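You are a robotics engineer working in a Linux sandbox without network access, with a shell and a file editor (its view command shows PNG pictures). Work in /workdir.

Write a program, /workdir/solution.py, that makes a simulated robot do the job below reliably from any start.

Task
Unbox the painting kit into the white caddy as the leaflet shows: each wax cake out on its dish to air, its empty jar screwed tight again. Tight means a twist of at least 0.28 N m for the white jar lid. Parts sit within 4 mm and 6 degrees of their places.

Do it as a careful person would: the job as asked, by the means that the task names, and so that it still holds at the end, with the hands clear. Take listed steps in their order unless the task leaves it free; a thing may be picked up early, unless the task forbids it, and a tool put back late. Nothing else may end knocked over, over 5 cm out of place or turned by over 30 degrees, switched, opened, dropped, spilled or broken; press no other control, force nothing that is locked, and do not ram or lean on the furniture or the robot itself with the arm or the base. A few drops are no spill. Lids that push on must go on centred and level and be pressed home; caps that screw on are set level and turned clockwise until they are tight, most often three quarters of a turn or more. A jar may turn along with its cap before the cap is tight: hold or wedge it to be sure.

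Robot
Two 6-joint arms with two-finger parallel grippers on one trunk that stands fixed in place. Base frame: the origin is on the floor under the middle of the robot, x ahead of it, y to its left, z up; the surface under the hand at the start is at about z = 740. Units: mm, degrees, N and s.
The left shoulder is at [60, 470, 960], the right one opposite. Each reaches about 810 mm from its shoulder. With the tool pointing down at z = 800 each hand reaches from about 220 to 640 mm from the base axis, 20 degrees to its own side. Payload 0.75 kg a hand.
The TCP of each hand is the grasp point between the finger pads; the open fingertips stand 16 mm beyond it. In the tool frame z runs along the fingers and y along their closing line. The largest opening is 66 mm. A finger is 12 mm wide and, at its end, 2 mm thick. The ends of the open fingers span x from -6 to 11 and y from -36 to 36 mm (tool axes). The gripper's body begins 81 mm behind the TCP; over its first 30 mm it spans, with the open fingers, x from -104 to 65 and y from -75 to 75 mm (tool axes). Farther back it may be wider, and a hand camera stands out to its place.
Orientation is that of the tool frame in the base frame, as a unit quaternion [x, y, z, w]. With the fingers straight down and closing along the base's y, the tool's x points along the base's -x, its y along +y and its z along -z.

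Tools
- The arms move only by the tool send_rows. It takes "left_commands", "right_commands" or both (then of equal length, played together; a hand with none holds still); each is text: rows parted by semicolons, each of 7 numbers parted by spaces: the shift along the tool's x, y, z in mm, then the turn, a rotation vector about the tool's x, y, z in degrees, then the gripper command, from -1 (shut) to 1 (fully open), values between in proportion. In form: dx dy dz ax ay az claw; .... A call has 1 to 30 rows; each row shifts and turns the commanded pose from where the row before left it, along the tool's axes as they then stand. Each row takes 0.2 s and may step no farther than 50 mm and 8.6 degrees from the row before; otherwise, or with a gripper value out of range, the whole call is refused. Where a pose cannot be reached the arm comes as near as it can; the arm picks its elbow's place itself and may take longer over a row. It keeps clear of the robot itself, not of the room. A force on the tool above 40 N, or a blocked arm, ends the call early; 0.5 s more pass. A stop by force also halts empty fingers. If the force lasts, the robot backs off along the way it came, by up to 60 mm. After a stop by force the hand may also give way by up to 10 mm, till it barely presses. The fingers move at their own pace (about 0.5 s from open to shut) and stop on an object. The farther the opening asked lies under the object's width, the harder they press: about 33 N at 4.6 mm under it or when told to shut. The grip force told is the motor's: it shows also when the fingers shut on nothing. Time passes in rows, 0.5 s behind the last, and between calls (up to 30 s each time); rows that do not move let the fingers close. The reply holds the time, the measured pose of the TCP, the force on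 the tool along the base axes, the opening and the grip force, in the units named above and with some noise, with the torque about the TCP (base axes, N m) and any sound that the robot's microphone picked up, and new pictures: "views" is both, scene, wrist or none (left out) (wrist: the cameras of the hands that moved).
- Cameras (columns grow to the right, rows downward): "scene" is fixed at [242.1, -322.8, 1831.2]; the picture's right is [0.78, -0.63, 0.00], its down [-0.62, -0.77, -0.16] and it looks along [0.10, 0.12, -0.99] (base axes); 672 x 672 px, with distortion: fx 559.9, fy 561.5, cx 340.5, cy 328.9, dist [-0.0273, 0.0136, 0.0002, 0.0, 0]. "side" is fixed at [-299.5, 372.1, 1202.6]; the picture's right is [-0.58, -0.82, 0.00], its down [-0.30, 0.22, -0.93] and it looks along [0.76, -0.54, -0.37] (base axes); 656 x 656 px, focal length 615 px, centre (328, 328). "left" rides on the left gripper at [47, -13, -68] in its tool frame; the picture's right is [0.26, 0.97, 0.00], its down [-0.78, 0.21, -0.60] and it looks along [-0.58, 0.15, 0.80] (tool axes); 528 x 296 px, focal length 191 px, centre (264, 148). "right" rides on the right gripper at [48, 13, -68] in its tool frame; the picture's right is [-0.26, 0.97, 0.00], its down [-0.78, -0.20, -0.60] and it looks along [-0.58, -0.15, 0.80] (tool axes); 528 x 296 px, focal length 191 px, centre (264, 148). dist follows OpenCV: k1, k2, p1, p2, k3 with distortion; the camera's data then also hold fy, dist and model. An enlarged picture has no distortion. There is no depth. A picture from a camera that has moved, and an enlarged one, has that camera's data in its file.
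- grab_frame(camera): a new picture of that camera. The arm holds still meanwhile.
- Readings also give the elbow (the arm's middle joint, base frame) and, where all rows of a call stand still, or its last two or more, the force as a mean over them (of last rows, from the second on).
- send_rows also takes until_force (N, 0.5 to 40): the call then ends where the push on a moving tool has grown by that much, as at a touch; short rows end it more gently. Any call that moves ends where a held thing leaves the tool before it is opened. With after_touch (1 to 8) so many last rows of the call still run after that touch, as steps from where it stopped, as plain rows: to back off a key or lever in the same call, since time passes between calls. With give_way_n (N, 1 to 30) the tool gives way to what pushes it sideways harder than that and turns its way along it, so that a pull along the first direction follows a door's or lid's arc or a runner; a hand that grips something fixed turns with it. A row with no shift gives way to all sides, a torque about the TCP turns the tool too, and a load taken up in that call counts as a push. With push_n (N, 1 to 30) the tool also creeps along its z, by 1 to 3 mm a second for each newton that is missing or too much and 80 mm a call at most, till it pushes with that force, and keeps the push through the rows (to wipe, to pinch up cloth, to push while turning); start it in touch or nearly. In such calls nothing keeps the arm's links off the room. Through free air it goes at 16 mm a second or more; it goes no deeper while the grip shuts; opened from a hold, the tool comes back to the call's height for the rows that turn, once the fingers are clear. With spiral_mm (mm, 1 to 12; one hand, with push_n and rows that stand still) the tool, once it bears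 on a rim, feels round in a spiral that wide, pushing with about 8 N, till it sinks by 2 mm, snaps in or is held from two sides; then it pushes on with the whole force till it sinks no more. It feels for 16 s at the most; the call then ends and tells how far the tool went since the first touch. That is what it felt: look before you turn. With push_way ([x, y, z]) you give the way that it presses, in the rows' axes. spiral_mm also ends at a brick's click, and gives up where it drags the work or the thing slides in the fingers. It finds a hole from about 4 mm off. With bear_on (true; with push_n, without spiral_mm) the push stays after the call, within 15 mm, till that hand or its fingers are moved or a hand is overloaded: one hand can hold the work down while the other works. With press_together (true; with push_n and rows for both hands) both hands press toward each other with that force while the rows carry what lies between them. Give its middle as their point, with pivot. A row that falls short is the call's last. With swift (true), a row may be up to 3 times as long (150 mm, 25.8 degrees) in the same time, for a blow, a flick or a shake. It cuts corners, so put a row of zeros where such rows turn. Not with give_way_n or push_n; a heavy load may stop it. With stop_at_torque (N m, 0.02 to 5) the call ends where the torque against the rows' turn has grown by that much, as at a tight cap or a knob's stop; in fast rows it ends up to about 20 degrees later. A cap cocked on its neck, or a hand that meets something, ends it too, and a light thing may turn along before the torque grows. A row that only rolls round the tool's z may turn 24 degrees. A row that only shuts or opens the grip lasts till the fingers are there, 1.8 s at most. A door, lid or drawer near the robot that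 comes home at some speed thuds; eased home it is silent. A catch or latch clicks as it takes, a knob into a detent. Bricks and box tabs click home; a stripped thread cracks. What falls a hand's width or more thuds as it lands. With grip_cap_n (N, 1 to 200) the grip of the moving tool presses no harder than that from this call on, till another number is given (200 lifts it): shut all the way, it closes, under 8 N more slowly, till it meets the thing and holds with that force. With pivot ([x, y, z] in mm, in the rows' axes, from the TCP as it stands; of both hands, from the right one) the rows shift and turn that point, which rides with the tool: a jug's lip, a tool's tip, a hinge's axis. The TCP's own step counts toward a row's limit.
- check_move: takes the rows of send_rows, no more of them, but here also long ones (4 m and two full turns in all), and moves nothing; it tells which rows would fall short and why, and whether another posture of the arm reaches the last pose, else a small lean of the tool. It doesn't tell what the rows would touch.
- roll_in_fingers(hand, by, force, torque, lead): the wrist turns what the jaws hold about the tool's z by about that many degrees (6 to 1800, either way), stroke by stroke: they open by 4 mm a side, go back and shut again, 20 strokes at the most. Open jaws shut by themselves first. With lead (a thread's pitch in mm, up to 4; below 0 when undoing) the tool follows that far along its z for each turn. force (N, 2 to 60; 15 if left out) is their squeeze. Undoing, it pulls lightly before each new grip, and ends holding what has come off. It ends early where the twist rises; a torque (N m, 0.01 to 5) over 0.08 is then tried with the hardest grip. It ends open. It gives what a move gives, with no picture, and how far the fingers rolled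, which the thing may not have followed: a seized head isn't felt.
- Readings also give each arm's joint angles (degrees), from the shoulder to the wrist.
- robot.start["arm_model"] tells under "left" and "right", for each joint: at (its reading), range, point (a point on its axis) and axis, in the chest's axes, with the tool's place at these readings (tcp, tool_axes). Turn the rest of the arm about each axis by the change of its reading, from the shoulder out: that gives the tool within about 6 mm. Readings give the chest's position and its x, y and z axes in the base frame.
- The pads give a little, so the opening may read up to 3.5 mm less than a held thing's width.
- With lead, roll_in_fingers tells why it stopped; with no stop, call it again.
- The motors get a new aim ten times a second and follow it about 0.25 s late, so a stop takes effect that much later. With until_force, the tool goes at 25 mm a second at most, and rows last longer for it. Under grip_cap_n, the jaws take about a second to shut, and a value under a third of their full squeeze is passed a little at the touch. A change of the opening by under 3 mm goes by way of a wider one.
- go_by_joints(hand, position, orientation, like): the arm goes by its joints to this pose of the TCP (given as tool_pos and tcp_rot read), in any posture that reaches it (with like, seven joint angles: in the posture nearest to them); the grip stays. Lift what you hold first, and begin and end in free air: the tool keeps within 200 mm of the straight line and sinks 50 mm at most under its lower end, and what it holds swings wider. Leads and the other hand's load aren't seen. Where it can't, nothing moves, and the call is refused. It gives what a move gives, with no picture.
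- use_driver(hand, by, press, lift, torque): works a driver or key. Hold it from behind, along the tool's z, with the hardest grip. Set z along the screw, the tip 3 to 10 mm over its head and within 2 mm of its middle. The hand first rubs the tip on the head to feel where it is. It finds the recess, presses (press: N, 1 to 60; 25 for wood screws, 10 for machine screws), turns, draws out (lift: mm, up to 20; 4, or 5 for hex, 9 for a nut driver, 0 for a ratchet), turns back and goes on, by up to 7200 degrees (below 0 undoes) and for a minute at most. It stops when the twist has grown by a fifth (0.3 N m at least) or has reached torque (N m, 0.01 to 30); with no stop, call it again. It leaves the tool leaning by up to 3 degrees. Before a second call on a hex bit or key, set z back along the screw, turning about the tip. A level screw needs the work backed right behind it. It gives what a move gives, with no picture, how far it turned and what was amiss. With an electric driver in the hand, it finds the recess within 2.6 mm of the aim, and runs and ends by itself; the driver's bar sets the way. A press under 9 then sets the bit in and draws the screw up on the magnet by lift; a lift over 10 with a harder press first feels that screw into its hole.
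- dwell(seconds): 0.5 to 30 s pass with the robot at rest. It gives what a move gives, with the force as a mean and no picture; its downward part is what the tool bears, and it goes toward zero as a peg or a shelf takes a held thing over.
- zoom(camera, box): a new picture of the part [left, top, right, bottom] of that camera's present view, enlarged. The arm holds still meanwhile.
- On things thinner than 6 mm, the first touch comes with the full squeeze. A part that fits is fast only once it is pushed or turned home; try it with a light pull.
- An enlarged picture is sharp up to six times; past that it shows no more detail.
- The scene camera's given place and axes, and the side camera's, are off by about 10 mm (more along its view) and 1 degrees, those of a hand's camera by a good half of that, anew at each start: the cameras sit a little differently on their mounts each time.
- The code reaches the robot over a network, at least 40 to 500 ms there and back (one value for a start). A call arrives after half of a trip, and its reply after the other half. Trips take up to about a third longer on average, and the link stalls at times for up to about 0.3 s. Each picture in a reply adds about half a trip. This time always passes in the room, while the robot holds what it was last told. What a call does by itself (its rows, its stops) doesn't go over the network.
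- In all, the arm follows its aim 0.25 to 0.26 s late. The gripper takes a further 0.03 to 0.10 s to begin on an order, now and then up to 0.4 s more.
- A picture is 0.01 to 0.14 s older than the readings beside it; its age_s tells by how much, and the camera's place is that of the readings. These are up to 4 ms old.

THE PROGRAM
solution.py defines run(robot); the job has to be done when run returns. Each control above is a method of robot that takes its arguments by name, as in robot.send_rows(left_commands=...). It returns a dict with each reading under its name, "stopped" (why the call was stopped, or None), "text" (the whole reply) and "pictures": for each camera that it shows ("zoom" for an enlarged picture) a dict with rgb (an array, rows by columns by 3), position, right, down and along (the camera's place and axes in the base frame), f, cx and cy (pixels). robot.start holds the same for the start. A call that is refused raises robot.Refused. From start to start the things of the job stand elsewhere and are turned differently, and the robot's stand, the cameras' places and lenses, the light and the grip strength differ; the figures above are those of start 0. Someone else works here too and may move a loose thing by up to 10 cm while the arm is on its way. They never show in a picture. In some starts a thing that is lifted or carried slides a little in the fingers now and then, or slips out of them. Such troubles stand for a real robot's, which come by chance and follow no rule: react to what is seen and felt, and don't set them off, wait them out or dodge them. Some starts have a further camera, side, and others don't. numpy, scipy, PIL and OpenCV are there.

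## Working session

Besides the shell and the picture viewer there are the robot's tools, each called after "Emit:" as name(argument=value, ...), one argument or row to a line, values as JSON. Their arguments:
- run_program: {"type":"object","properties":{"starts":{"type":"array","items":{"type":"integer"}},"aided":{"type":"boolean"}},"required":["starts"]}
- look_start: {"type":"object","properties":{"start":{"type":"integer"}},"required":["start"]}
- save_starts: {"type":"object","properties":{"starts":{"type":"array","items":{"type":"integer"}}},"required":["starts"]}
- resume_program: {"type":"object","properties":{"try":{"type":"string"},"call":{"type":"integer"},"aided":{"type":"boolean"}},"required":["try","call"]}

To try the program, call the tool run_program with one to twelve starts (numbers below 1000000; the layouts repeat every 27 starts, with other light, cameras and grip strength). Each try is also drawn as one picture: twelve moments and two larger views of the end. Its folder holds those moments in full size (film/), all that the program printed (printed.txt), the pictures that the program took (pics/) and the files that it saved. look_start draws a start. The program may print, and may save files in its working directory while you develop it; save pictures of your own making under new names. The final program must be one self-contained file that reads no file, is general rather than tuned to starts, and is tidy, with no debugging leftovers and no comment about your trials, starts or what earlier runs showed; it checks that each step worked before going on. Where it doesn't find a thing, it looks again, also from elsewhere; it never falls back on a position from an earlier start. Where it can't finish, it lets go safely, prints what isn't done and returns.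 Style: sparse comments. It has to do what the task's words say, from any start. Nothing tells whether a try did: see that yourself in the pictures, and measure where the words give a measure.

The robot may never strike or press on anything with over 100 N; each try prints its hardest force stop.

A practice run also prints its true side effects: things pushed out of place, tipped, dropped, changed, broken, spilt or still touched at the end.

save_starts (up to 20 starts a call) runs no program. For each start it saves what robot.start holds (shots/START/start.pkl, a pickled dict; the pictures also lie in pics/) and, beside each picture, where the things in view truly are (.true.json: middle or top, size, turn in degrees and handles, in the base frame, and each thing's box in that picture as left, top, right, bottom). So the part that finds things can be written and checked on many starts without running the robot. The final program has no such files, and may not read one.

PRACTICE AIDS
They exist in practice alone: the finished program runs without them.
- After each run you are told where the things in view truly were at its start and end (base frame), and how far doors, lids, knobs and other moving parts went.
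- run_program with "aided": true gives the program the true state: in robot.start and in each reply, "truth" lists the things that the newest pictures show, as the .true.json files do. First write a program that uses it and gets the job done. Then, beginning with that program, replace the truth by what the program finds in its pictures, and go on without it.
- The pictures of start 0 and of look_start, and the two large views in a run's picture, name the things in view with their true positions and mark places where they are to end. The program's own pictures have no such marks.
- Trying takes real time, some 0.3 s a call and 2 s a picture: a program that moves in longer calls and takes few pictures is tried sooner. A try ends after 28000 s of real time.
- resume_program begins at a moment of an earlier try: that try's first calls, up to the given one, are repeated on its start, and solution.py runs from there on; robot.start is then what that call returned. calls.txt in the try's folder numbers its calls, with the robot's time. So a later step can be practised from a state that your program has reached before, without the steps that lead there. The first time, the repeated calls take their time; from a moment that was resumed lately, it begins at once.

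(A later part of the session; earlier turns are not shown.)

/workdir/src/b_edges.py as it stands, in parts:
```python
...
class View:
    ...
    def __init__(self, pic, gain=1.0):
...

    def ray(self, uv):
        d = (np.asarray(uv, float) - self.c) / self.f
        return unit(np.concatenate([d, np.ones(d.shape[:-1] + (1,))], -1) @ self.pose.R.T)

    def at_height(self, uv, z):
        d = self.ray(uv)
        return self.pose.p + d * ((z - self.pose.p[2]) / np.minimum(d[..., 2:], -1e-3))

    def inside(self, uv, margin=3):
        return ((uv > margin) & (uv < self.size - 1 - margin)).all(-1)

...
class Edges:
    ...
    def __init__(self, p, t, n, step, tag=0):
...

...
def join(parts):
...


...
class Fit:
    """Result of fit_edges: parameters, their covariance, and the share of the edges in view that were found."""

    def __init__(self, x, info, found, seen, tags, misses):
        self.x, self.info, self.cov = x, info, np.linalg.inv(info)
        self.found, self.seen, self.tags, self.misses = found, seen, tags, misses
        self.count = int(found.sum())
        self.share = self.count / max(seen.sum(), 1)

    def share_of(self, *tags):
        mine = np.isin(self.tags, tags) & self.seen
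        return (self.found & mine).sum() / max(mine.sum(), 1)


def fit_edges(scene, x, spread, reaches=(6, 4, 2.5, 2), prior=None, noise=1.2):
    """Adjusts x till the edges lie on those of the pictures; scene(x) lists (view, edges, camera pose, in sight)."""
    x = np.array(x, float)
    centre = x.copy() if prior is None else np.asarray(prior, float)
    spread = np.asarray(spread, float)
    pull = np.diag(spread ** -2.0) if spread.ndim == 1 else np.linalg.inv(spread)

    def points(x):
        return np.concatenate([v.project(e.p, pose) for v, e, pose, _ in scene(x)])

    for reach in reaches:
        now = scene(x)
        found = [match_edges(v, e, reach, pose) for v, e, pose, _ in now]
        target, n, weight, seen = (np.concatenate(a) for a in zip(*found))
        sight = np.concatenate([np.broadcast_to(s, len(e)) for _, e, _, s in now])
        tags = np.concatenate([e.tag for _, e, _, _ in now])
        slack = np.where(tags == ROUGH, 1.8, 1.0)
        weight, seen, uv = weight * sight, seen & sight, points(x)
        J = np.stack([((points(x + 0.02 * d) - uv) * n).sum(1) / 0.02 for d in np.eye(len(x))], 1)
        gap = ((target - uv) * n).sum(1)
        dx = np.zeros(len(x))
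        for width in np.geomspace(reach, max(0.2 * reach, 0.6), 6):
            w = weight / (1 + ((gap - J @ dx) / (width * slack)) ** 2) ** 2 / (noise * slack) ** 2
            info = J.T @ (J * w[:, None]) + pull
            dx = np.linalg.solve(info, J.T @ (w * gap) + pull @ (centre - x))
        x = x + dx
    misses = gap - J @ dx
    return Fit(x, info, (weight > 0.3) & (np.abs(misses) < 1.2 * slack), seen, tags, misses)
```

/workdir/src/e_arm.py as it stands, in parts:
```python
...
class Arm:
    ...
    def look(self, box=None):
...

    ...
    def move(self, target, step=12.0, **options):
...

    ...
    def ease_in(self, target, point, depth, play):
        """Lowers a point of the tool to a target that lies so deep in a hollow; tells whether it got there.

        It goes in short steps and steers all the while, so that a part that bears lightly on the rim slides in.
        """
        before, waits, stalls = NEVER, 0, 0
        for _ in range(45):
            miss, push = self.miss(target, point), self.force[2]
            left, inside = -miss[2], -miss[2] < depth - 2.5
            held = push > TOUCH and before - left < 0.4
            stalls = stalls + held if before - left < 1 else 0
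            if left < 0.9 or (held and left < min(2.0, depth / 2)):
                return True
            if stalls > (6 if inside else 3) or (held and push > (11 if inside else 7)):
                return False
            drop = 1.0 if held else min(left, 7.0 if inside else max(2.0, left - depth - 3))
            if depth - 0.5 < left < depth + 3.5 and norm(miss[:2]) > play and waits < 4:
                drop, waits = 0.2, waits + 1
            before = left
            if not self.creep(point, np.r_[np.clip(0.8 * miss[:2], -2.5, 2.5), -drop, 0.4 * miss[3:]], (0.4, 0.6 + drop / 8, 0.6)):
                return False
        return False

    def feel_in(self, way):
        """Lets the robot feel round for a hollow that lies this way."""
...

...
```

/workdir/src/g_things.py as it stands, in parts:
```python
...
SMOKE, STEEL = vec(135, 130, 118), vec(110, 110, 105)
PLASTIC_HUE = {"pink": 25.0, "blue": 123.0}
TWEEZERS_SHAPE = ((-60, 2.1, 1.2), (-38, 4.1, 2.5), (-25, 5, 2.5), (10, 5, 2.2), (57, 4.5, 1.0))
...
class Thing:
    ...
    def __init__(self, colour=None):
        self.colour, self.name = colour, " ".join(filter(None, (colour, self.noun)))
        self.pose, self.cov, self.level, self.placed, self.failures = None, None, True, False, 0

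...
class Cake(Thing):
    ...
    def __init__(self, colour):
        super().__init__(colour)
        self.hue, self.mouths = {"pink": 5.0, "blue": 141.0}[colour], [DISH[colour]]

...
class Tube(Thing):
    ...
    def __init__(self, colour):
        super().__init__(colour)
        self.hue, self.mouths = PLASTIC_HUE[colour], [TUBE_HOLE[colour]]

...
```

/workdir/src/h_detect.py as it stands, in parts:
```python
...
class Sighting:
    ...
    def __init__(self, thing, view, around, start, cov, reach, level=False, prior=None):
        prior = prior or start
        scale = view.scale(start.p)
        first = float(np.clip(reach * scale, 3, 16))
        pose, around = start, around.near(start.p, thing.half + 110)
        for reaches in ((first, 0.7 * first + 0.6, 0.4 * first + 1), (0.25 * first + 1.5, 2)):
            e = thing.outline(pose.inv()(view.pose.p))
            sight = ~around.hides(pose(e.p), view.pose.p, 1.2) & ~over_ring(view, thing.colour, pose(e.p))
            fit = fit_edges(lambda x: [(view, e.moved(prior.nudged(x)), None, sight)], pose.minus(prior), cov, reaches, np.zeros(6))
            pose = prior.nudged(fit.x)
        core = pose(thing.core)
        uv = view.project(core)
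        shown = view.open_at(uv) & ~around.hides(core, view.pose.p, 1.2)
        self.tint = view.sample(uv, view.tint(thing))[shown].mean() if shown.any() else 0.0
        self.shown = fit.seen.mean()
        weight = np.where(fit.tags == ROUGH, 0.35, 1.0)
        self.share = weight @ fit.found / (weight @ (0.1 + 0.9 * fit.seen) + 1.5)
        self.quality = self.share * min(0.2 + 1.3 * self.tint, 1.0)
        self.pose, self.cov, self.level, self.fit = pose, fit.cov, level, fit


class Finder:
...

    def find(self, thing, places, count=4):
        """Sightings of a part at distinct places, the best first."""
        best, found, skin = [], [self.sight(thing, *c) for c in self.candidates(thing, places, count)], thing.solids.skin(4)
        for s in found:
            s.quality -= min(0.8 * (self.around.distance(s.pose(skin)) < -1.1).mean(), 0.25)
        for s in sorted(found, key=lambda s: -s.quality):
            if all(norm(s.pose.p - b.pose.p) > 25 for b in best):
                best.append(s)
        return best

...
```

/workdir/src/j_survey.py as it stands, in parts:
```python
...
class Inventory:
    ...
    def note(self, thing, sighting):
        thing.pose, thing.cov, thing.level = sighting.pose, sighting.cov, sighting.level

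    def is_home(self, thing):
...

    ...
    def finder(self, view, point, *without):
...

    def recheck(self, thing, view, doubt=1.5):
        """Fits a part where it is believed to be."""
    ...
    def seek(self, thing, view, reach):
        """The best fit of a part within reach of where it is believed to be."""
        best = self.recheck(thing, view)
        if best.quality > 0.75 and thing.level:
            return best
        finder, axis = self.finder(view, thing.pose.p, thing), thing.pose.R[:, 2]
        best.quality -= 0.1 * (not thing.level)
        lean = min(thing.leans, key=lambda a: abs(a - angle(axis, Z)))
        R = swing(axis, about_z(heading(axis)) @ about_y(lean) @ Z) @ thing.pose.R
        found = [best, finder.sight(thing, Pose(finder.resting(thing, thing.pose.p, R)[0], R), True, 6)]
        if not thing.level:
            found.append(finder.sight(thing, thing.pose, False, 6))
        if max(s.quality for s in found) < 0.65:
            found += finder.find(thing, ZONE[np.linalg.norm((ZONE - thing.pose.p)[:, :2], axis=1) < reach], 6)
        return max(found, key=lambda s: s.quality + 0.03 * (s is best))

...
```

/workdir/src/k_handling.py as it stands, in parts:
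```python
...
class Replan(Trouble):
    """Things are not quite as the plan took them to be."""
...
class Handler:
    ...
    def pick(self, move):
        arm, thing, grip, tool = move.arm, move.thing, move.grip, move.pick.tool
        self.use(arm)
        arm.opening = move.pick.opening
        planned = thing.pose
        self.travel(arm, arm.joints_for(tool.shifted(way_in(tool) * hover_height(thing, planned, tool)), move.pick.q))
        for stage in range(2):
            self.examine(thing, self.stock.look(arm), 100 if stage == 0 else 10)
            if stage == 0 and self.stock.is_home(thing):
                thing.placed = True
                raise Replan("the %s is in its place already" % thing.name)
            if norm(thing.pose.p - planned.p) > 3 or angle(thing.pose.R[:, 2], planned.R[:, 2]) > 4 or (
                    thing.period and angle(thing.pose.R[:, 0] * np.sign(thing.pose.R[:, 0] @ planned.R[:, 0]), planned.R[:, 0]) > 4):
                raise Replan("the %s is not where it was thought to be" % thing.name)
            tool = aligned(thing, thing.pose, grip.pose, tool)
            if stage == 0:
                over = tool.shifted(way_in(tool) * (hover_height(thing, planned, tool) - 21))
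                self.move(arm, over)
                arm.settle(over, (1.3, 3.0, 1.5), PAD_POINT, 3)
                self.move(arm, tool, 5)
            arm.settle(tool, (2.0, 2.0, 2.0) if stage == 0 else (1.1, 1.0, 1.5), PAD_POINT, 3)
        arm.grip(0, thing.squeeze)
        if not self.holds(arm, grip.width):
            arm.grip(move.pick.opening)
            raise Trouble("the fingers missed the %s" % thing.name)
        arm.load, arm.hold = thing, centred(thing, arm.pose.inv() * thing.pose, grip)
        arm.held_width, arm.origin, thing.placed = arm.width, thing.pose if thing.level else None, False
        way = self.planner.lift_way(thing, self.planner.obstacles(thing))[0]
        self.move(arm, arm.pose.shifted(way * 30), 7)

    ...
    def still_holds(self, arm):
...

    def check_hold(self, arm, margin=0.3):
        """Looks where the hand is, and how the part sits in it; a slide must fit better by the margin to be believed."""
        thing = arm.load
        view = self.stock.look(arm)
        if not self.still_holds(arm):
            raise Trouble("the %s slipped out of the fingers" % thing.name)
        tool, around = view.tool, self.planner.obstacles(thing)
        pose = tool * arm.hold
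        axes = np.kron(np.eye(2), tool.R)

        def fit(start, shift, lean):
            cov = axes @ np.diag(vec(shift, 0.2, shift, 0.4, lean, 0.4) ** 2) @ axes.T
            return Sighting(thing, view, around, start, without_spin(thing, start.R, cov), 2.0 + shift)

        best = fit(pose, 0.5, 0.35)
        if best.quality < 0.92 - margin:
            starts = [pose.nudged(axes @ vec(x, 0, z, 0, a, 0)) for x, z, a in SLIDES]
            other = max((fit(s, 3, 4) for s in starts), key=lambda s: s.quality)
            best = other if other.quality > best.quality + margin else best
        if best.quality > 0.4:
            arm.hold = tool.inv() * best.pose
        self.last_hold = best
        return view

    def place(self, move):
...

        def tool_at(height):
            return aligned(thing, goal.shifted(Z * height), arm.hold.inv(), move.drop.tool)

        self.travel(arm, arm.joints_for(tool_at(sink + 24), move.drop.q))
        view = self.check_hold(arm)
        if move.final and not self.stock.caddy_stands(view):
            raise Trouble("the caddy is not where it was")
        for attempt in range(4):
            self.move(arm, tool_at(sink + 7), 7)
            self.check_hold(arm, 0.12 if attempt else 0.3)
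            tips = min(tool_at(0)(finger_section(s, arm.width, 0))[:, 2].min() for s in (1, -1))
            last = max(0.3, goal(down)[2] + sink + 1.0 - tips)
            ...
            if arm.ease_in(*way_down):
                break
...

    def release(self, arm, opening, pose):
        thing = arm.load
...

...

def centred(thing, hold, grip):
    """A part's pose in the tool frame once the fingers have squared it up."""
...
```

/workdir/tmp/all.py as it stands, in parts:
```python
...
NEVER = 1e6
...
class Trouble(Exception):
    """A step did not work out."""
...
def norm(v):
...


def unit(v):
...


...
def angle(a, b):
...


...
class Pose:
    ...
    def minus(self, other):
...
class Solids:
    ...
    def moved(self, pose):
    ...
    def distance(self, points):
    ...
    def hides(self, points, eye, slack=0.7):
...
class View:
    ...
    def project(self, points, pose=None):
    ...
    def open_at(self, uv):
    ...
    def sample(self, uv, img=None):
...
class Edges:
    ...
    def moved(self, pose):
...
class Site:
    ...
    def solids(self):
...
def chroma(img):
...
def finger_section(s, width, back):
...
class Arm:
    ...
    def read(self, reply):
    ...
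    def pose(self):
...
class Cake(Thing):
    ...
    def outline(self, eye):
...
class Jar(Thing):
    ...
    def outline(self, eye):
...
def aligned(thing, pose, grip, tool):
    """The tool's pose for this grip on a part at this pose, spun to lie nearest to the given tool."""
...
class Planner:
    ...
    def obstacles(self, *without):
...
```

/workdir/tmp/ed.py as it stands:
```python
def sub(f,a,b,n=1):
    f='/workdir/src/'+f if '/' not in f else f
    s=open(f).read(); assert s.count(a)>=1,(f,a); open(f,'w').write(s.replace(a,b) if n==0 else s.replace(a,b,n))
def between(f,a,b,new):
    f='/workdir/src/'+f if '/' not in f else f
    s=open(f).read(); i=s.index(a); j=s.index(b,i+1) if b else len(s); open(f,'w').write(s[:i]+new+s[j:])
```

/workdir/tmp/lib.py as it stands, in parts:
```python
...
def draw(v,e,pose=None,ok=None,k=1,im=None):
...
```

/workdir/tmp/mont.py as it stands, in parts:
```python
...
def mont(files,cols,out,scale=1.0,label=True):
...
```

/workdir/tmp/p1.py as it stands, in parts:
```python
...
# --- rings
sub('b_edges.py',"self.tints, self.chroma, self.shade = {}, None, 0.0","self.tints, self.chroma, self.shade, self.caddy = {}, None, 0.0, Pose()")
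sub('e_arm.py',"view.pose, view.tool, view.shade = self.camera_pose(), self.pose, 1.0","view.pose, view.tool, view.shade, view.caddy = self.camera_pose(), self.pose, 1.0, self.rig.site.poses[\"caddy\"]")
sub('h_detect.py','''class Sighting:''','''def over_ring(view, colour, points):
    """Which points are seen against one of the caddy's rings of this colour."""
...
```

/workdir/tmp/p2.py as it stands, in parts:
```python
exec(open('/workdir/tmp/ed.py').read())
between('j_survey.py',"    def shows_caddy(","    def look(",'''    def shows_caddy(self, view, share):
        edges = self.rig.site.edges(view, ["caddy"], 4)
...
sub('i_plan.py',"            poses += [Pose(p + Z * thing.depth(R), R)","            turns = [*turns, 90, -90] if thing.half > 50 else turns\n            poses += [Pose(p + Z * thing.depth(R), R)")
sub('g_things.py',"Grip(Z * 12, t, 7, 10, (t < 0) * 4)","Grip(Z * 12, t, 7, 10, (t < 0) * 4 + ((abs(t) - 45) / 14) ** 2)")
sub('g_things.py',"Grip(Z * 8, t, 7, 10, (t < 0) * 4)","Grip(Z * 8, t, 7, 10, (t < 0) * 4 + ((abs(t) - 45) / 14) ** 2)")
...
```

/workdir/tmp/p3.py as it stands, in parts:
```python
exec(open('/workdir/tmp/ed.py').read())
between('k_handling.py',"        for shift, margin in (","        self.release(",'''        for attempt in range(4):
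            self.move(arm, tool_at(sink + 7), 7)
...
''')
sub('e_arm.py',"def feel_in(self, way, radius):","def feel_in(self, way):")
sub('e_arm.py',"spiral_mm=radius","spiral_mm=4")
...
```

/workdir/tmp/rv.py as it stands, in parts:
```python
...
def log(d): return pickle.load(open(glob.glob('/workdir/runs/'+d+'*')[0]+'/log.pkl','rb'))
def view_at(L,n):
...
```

View /workdir/tmp/m.png

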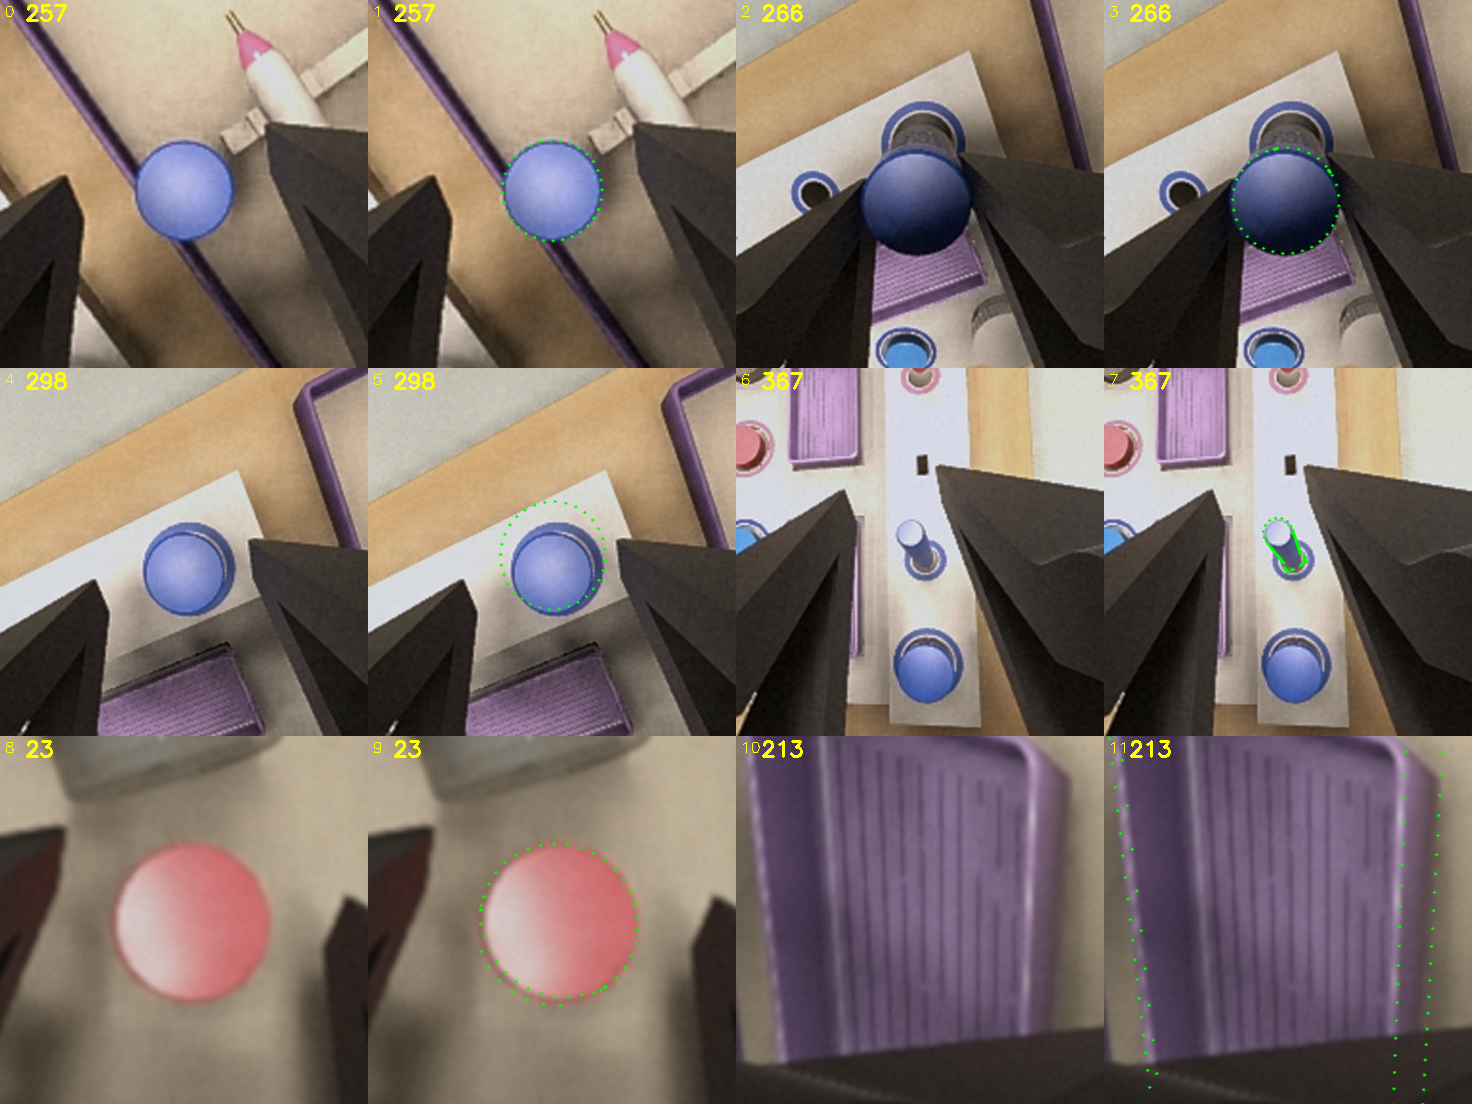

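```bash
cd /workdir && cat > tmp/t18.py <<'E'
exec(open('/workdir/tmp/rv.py').read().split("if __name__")[0])
import collections
S=collections.defaultdict(list)
for d in sorted(glob.glob('runs/02[234]_start*')):
    L=log(d.split('/')[1]); per=collections.defaultdict(list)
    for n,e in enumerate(L):
        if e.get('sights') and e.get('fixed'):
            v,inv,e=view_at(L,n+1); ch=chroma(v.img)
            for i,p in e['sights'][:1]:
                th=inv.things[i]; pts=Pose(*p)(th.core); uv=v.project(pts); ok=v.open_at(uv)&~inv.planner.obstacles(th).hides(pts,v.pose.p,1.2)
                if ok.sum()>3:
                    r,b,l=[np.median(v.sample(uv[ok],c)) for c in ch]; per[th.name].append((np.degrees(np.arctan2(b+0.03,r)),np.hypot(r,b+0.03),l,r,b))
    for k,a in per.items(): S[k]+=a
for k,a in S.items():
    a=np.array(a); print('%-14s n %3d hue'%(k,len(a)),np.percentile(a[:,0],[1,5,50,95,99]).round(),'chroma',np.percentile(a[:,1],[1,5,50]),'light',np.percentile(a[:,2],[1,50,99]),'r',np.percentile(a[:,3],[2,98]),'b',np.percentile(a[:,4],[2,98]))
E
python3 tmp/t18.py; python3 tmp/rv.py 024_start39 149s 241s 284s 287s 024_start45 173s 318s
```

```text
pink wax cake  n  45 hue [-1.  0.  4.  5.  6.] chroma [0.33 0.38 0.54] light [4.32 5.01 5.3 ] r [0.35 0.71] b [-0.04  0.02]
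blue wax cake  n  39 hue [121. 126. 137. 143. 144.] chroma [0.27 0.29 0.46] light [4.21 4.96 5.43] r [-0.51 -0.15] b [0.2  0.38]
jar            n 111 hue [-78. -60. -50.  50.  88.] chroma [0.02 0.03 0.06] light [4.36 5.14 5.63] r [0.   0.08] b [-0.12  0.  ]
lilac tray     n 113 hue [43. 46. 56. 60. 62.] chroma [0.14 0.15 0.29] light [4.13 4.71 5.5 ] r [0.07 0.22] b [0.08 0.25]
pink tube      n 214 hue [15. 19. 24. 34. 39.] chroma [0.22 0.25 0.38] light [4.67 5.33 5.56] r [0.18 0.57] b [0.09 0.22]
blue tube      n  77 hue [ 99. 102. 110. 125. 127.] chroma [0.33 0.34 0.48] light [3.55 4.72 5.23] r [-0.44 -0.06] b [0.29 0.6 ]
pink pen       n  65 hue [15. 17. 21. 24. 25.] chroma [0.48 0.53 0.65] light [4.   4.49 5.32] r [0.48 0.69] b [0.12 0.25]
blue pen       n  60 hue [ 96.  99. 114. 126. 130.] chroma [0.24 0.31 0.62] light [3.67 4.23 4.86] r [-0.56 -0.03] b [0.26 0.67]
tweezers       n  56 hue [-57. -52. -34.  -8.  -7.] chroma [0.03 0.03 0.06] light [3.6  4.05 4.89] r [0.02 0.11] b [-0.09 -0.04]
```

View /workdir/tmp/m.png

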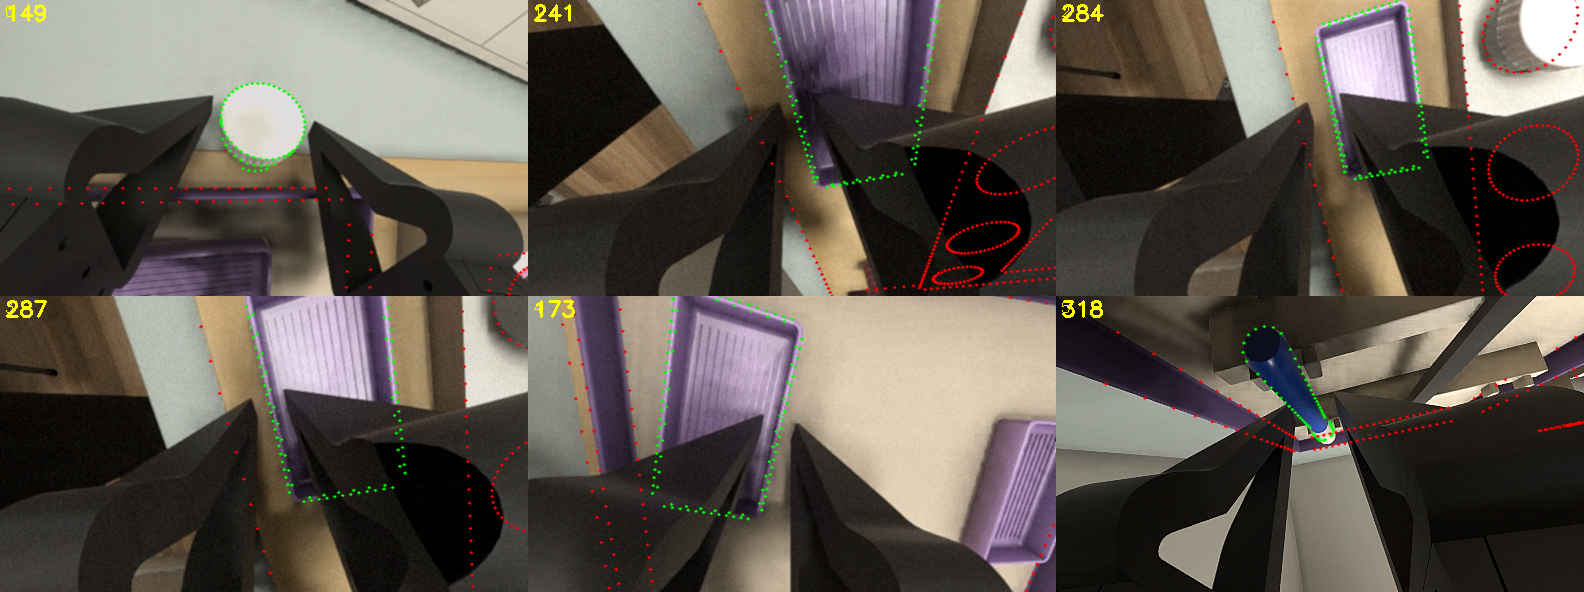

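```bash
cd /workdir && cat > tmp/p4.py <<'E'
exec(open('/workdir/tmp/ed.py').read())
sub('g_things.py','PLASTIC_HUE = {"pink": 25.0, "blue": 123.0}','PLASTIC_HUE = {"pink": (26.0, 15.0), "blue": (113.0, 20.0)}')
sub('g_things.py','self.hue, self.mouths = PLASTIC_HUE[colour]','(self.hue, self.tolerance), self.mouths = PLASTIC_HUE[colour]',0)
sub('g_things.py','"blue": 141.0}','"blue": 137.0}')
sub('g_things.py',"self.pose, self.cov, self.level, self.placed, self.failures = None, None, True, False, 0","self.pose, self.level, self.placed, self.surprises = None, True, False, 0")
sub('j_survey.py',"thing.pose, thing.cov, thing.level = sighting.pose, sighting.cov, sighting.level","thing.pose, thing.level = sighting.pose, sighting.level")
sub('h_detect.py',"        self.pose, self.cov, self.level, self.fit = pose, fit.cov, level, fit\n","        self.evidence = weight @ (1.3 * fit.found - 0.3 * fit.seen)\n        self.pose, self.cov, self.level = pose, fit.cov, level\n")
sub('h_detect.py','''    def find(self, thing, places, count=4):''','''    def is_propped(self, thing, pose):
        """Whether a leaning part touches something on the side that would fall."""
        skin = pose(thing.solids.skin(4))
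        low = unit((skin[skin[:, 2].argmin()] - pose.p) * (1, 1, 0))
        return self.around.distance(skin[(skin - pose.p) @ low < 2]).min(initial=NEVER) < 2.0

    def find(self, thing, places, count=4):''')
sub('j_survey.py',"        return max(found, key=lambda s: s.quality + 0.03 * (s is best))","        return max(found, key=lambda s: s.quality + 0.03 * (s is best) - 0.25 * (not s.level and not finder.is_propped(thing, s.pose)))")
sub('k_handling.py','''            other = max((fit(s, 3, 4) for s in starts), key=lambda s: s.quality)
            best = other if other.quality > best.quality + margin else best
''','''            other = max((fit(s, 3, 4) for s in starts), key=lambda s: s.evidence)
            if other.quality > best.quality + margin / 2 and other.evidence > best.evidence * (1 + margin) + 4:
                best = other
''')
between('k_handling.py',"            if norm(thing.pose.p - planned.p) > 3 or","            tool = aligned(",'''            if departure(thing, planned) > 3 + thing.surprises:
                thing.surprises += 1
                raise Replan("the %s is not where it was thought to be" % thing.name)
''')
sub('k_handling.py','''def centred(''','''def departure(thing, planned):
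    """How far a part has shifted or turned from where the plan had it, in millimetres and degrees alike."""
    turn = angle(thing.pose.R[:, 0], planned.R[:, 0]) if thing.period else 0.0
    return max(norm(thing.pose.p - planned.p), 0.75 * angle(thing.pose.R[:, 2], planned.R[:, 2]), 0.75 * min(turn, 180 - turn))


def centred(''')
sub('k_handling.py',"thing.pose if thing.level else None, False\n","thing.pose if thing.level else None, False\n        thing.surprises = 0\n")
between('k_handling.py',"        for attempt in range(4):\n            self.move(arm, tool_at(sink + 7)","    def release(",'''        def has_sunk():
            return (arm.pose * arm.hold)(down)[2] - goal(down)[2] < (0.4 * sink if move.final else 8)

        for attempt in range(4):
            self.move(arm, tool_at(sink + 7), 7)
            self.check_hold(arm, 0.12 if attempt else 0.3)
            tips = min(tool_at(0)(finger_section(s, arm.width, 0))[:, 2].min() for s in (1, -1))
            last = max(0.3, goal(down)[2] + sink + 1.0 - tips)
            way_down = tool_at(last), arm.hold(down), sink - last, thing.play if move.final else 2.0
            done = arm.ease_in(*way_down) or has_sunk()
            if not done and sink > 4 and (attempt or thing.half < 50) and self.still_holds(arm):
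                arm.feel_in(-Z)
                done = arm.ease_in(*way_down) or has_sunk()
            if not self.still_holds(arm):
                raise Trouble("the %s slipped out of the fingers" % thing.name)
            if done:
                break
            self.move(arm, tool_at(sink + 14), 7)
        else:
            raise Trouble("the %s does not go into its place" % thing.name)
        self.release(arm, move.drop.opening, goal)
        sighting = self.stock.seek(thing, self.stock.look(arm), 40)
        if sighting.quality > (0.6 if sink > 20 else 0.4):
            self.stock.note(thing, sighting)
        elif sink < 20:
            thing.pose = None
            raise Trouble("the %s is not where it was put" % thing.name)
        thing.placed = self.stock.is_home(thing)

''')
sub('e_arm.py',"(held and left < min(2.0, depth / 2))","(held and left < min(3.0, depth / 2.5))")
sub('b_edges.py','''
    def share_of(self, *tags):
        mine = np.isin(self.tags, tags) & self.seen
        return (self.found & mine).sum() / max(mine.sum(), 1)
''','')
between('b_edges.py',"    def at_height(","    def inside(","")
E
python3 tmp/p4.py; grep -n "\.ray(\|\.misses\|\.info\b\|at_height\|\.cov\b" src/*.py | cut -c1-140
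cat > tmp/t19.py <<'E'
# replay seek / check_hold: t19.py RUN n n ...
exec(open('/workdir/tmp/rv.py').read().split("if __name__")[0])
class A: pass
def rehold(L,n,margin=0.3):
    v,inv,e=view_at(L,n); th=inv.things[e['load']]; a=A(); a.load=th; a.hold=Pose(*e['hold']); a.width=a.held_width=e['width']
    h=Handler(inv.rig,inv); inv.look=lambda arm:v; b=a.hold; h.check_hold(a,margin); return th,h.last_hold,a.hold.minus(b)
if __name__=='__main__' and sys.argv[0].endswith('t19.py'):
  for a in sys.argv[1:]:
    if 'start' in a: L=log(a); continue
    n=int(a); v,inv,e=view_at(L,n); th=inv.things[e['sights'][0][0]]
    if e['load'] is not None:
        th,s,d=rehold(L,n); print(n,th.name,'hold q %.2f ev %.0f'%(s.quality,s.evidence),d)
    else:
        r=inv.recheck(th,v); s=inv.seek(th,v,40); print(n,th.name,'re %.2f t %.2f seek %.2f'%(r.quality,r.tint,s.quality),s.pose.p,'tilt %.0f'%angle(s.pose.R[:,2],Z))
E
python3 tmp/t19.py 024_start31 257 266 298 367 024_start39 23 27 33 022_start29 295
```

```text
src/b_edges.py:170:        self.x, self.info, self.cov = x, info, np.linalg.inv(info)
src/b_edges.py:171:        self.found, self.seen, self.tags, self.misses = found, seen, tags, misses
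src/e_arm.py:118:            gain = self.absorb(H, fit.x, fit.cov)
src/e_arm.py:149:            self.absorb(np.eye(len(self.x))[MOUNT], x - self.x[MOUNT], fit.cov)
src/h_detect.py:52:        self.pose, self.cov, self.level = pose, fit.cov, level
src/h_detect.py:139:        doubt = np.sqrt(ray @ sighting.cov[:3, :3] @ ray)
257 blue tube re 0.89 t 1.00 seek 0.96 [ -17.16 -190.08  779.99] tilt 0
266 blue tube hold q 0.86 ev 25 [-0.85  0.02  2.25  0.02 -0.33  0.01]
298 blue tube re 0.80 t 1.00 seek 0.80 [  65. -105.  803.] tilt 0
367 blue pen re 0.22 t 0.71 seek 0.22 [ 65.1  -52.07 817.  ] tilt 0
23 pink wax cake re 0.65 t 0.77 seek 0.65 [-105.29  331.41  758.03] tilt 0
27 pink wax cake re 0.58 t 0.72 seek 0.58 [-105.02  331.24  758.1 ] tilt 0
33 pink wax cake re 0.72 t 0.87 seek 0.72 [-105.2   331.61  758.04] tilt 0
295 jar hold q 0.67 ev 29 [ 4.12 -0.01 -0.54  0.03  7.72 -0.  ]
```

```bash
cd /workdir && python3 - <<'E'
exec(open('/workdir/tmp/ed.py').read())
sub('b_edges.py',"    def __init__(self, x, info, found, seen, tags, misses):\n        self.x, self.info, self.cov = x, info, np.linalg.inv(info)\n        self.found, self.seen, self.tags, self.misses = found, seen, tags, misses\n","    def __init__(self, x, cov, found, seen, tags):\n        self.x, self.cov, self.found, self.seen, self.tags = x, cov, found, seen, tags\n")
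sub('b_edges.py',"    misses = gap - J @ dx\n    return Fit(x, info, (weight > 0.3) & (np.abs(misses) < 1.2 * slack), seen, tags, misses)","    return Fit(x, np.linalg.inv(info), (weight > 0.3) & (np.abs(gap - J @ dx) < 1.2 * slack), seen, tags)")
between('b_edges.py',"    def ray(","    def inside(","")
E
cat > tmp/t20.py <<'E'
exec(open('/workdir/tmp/t19.py').read().split("if __name__=='__main__' and sys")[0])
for d in sorted(glob.glob('runs/'+sys.argv[1]+'*')):
    L=log(d.split('/')[1]); out=[]; cnt=0
    for n,e in enumerate(L):
        if e.get('sights') and e.get('load') is not None:
            th,s,dd=rehold(L,n+1); cnt+=1
            if norm(dd[:3])>1.3 or norm(dd[3:])>1 or s.quality<0.45: out.append('%d %s q%.2f (%.1f %.1f %.0f)'%(n+1,th.name[:9],s.quality,dd[0],dd[2],dd[4]))
    print(d[5:],cnt,' | '.join(out))
E
python3 tmp/t20.py '02[234]'
```

```text
022_start27 52 
022_start29 44 295 jar q0.67 (4.1 -0.5 8)
022_start30 38 311 blue tube q0.77 (1.4 3.0 6) | 441 blue tube q0.79 (-3.2 5.5 -1) | 472 blue tube q0.80 (3.0 -3.7 1) | 577 blue pen q0.82 (0.4 1.5 -7)
022_start32 36 
023_start27 10 
023_start32 12 79 blue tube q0.65 (-2.1 5.1 -3) | 81 blue tube q0.57 (-2.5 4.9 -3) | 171 tweezers q0.76 (0.4 -2.9 1)
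023_start33 10 153 tweezers q0.78 (4.2 -6.1 -0) | 155 tweezers q0.80 (-0.2 -1.3 1)
023_start35 10 
024_start29 8 
024_start31 27 266 blue tube q0.86 (-0.8 2.3 -0) | 288 blue tube q0.82 (6.5 -3.2 11) | 430 tweezers q0.75 (1.9 1.6 14)
024_start39 32 
024_start45 27 
```

```bash
cd /workdir && for x in "022_start30 311 441 472 577" "023_start32 79 81 171" "023_start33 153 155" "024_start31 430"; do set -- $x; d=$1; shift; for n in $@; do grep -A1 "^  look $n " runs/$d/out.txt | tail -1 | cut -c1-170 | sed "s/^/$d $n/"; done; done; python3 tmp/t17.py 022_start30 311 577 023_start32 79 171 023_start33 153 024_start31 430
```

```text
022_start30 311  hold q 0.76 shown 0.57 d [-4.82  0.01  2.5   0.01 -8.8   0.  ] w 23.9 [  58.8  -103.58  849.48] tilt 8.9 err [-4.2   0.42 -4.52] true tilt 0 yaw 11.0
022_start30 441  hold q 0.75 shown 0.56 d [-0.24 -0.04  4.66 -0.07  4.34 -0.01] w 23.9 [  65.76 -105.15  848.2 ] tilt 4.2 err [ 0.76  0.85 -4.8 ] true tilt 0 yaw -96.0
022_start30 472  hold q 0.82 shown 0.53 d [ 3.38  0.01 -4.16  0.03  1.06  0.01] w 23.9 [  67.2  -104.22  839.61] tilt 0.9 err [ 2.2   0.78 -0.39] true tilt 6 yaw -96.0
022_start30 577  hold q 0.53 shown 0.46 d [ 0.18  0.02  0.02  0.05 -0.05  0.12] w 8.8 [ 64.98 -50.09 886.04] tilt 0.5 err [-1.02  0.91  0.04] true tilt 2 yaw -139.0
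023_start32 79  hold q 0.47 shown 0.66 d [ 0.36  0.    0.26 -0.01 -0.01  0.01] w 24.1 [  65.78 -106.88  845.78] tilt 0.5 err [ 1.78  1.12 -0.22] true tilt 7 yaw 95.0
023_start32 81  hold q 0.40 shown 0.69 d [0. 0. 0. 0. 0. 0.] w 24.1 [  63.08 -105.41  831.16] tilt 0.5 err [2.08 0.59 0.16] true tilt 7 yaw 96.0
023_start32 171  hold q 0.78 shown 0.32 d [-2.99  0.07  0.54  0.16  0.7   0.12] w 9.0 [ 63.36  -1.46 880.91] tilt 0.4 err [-0.64 -0.46 -3.09] true tilt 0 yaw -88.0
023_start33 153  hold q 0.61 shown 0.36 d [-0.04 -0.15 -0.3  -0.15 -0.1  -0.16] w 9.0 [ 63.64  -0.1  886.39] tilt 0.5 err [ 1.64  0.9  -0.61] true tilt 0 yaw -90.0
023_start33 155  hold q 0.54 shown 0.36 d [-0.14 -0.06 -0.21  0.04 -0.1   0.03] w 9.0 [ 64.22   0.28 868.02] tilt 0.3 err [ 1.22  0.28 -0.98] true tilt 1 yaw -90.0
024_start31 430  hold q 0.47 shown 0.32 d [-0.23 -0.06 -0.15  0.01  0.01  0.01] w 9.0 [ 64.02  -1.29 882.91] tilt 0.6 err [ 1.02 -0.29 -2.09] true tilt 0 yaw -93.0
```

View /workdir/tmp/m.png

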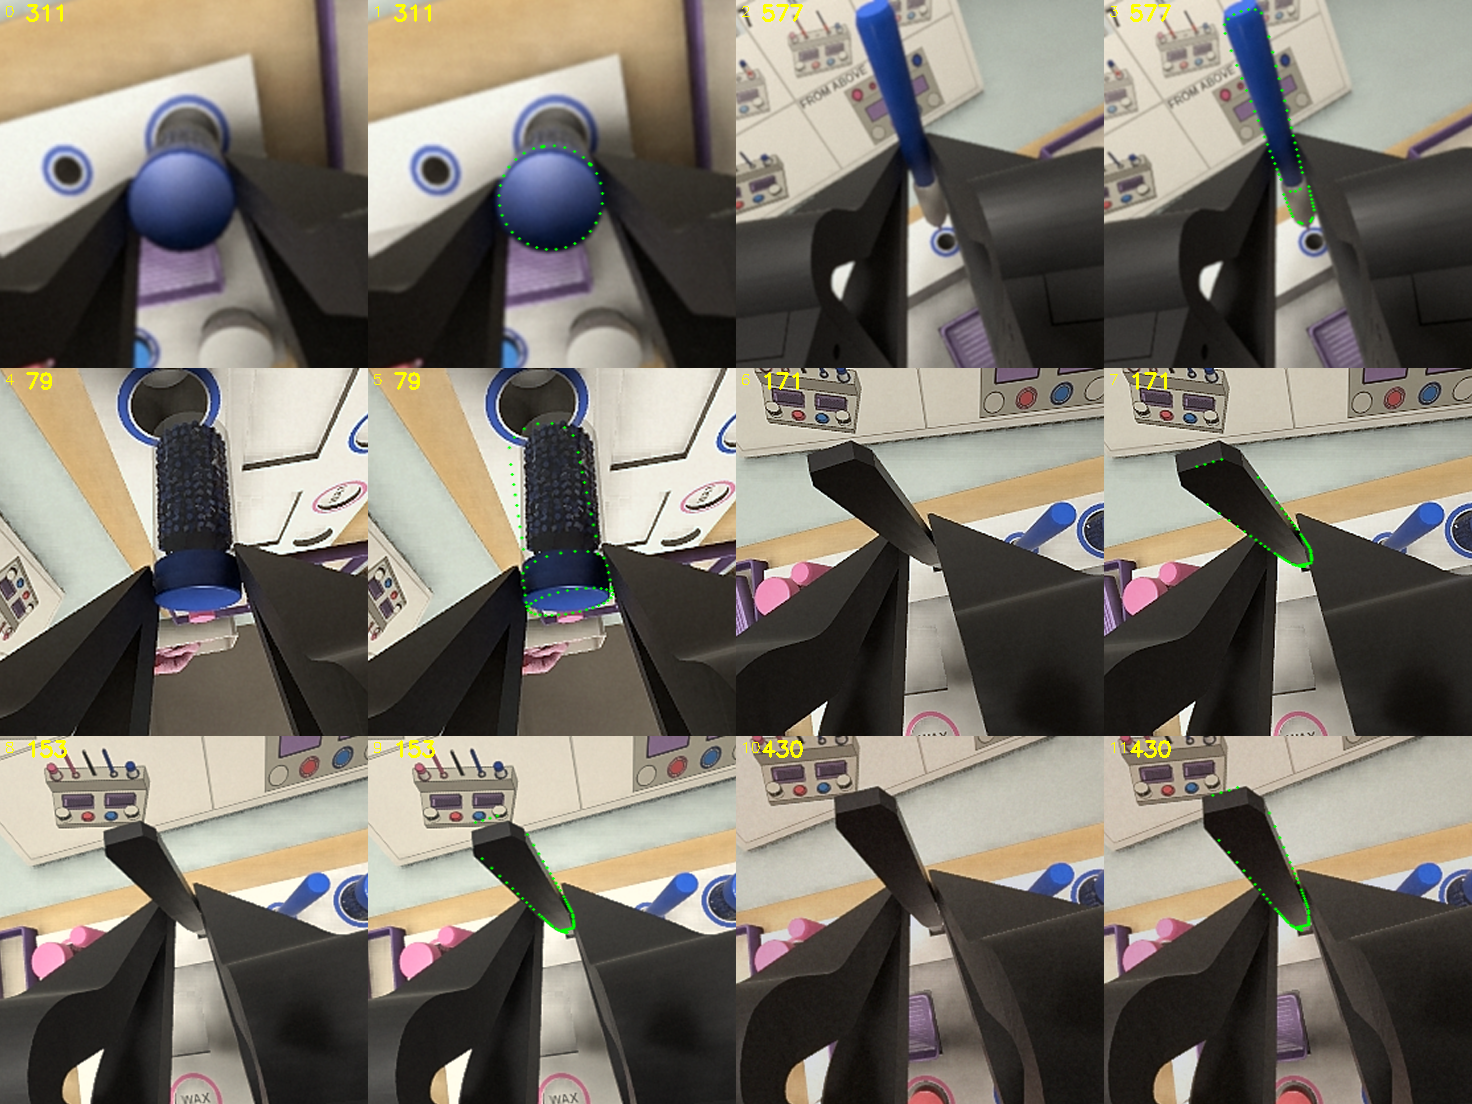

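```bash
cd /workdir && cat > tmp/t21.py <<'E'
exec(open('/workdir/tmp/rv.py').read().split("if __name__")[0])
ims=[]
for a in sys.argv[2:]:
    if 'start' in a: L=log(a); continue
    n=int(a); v,inv,e=view_at(L,n)
    if e['load'] is not None: th=inv.things[e['load']]; p=v.tool*Pose(*e['hold'])
    else: th=inv.things[e['sights'][0][0]]; p=Pose(*e['sights'][0][1])
    c=v.project(p(Z*float(sys.argv[1]))); r=62; k=4
    x0,y0=int(np.clip(c[0]-r,0,528-2*r)),int(np.clip(c[1]-r,0,296-2*r))
    v.img=255*(v.img.clip(0,255)/255)**0.6
    im=draw(v,th.outline(p.inv()(v.pose.p)).moved(p),k=k)
    im=np.ascontiguousarray(im[y0*k:(y0+2*r)*k,x0*k:(x0+2*r)*k]); cv2.putText(im,a+str(p.inv()(v.pose.p).round()),(25,20),0,0.6,(255,255,0),2); ims.append(im)
mont(ims,3,'/workdir/tmp/m.png')
E
grep -h -B1 "tweezers q" runs/023_start32/out.txt runs/023_start35/out.txt | grep look | cut -c1-20; grep -A12 "TRANSFER.*tweezers" runs/023_start35/out.txt | grep -B1 hold | cut -c1-40; python3 tmp/t21.py 45 023_start32 171 023_start33 153 024_start31 430 023_start35 159 023_start32 161 165
```

```text
  look 159 right  [ 
  look 162 right  [ 
  look 187 right  [-
  look 150 right  [ 
  look 155 right  [-
  look 179 right  [-
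  look 164 right  [-0.18  0.31 -0.55  0.
  hold q 0.63 shown 0.32 d [-0.03 -0.12 Traceback (most recent call last):
  File "/workdir/tmp/t21.py", line 5, in <module>
    n=int(a); v,inv,e=view_at(L,n)
                      ~~~~~~~^^^^^
  File "<string>", line 7, in view_at
IndexError: list index out of range
```

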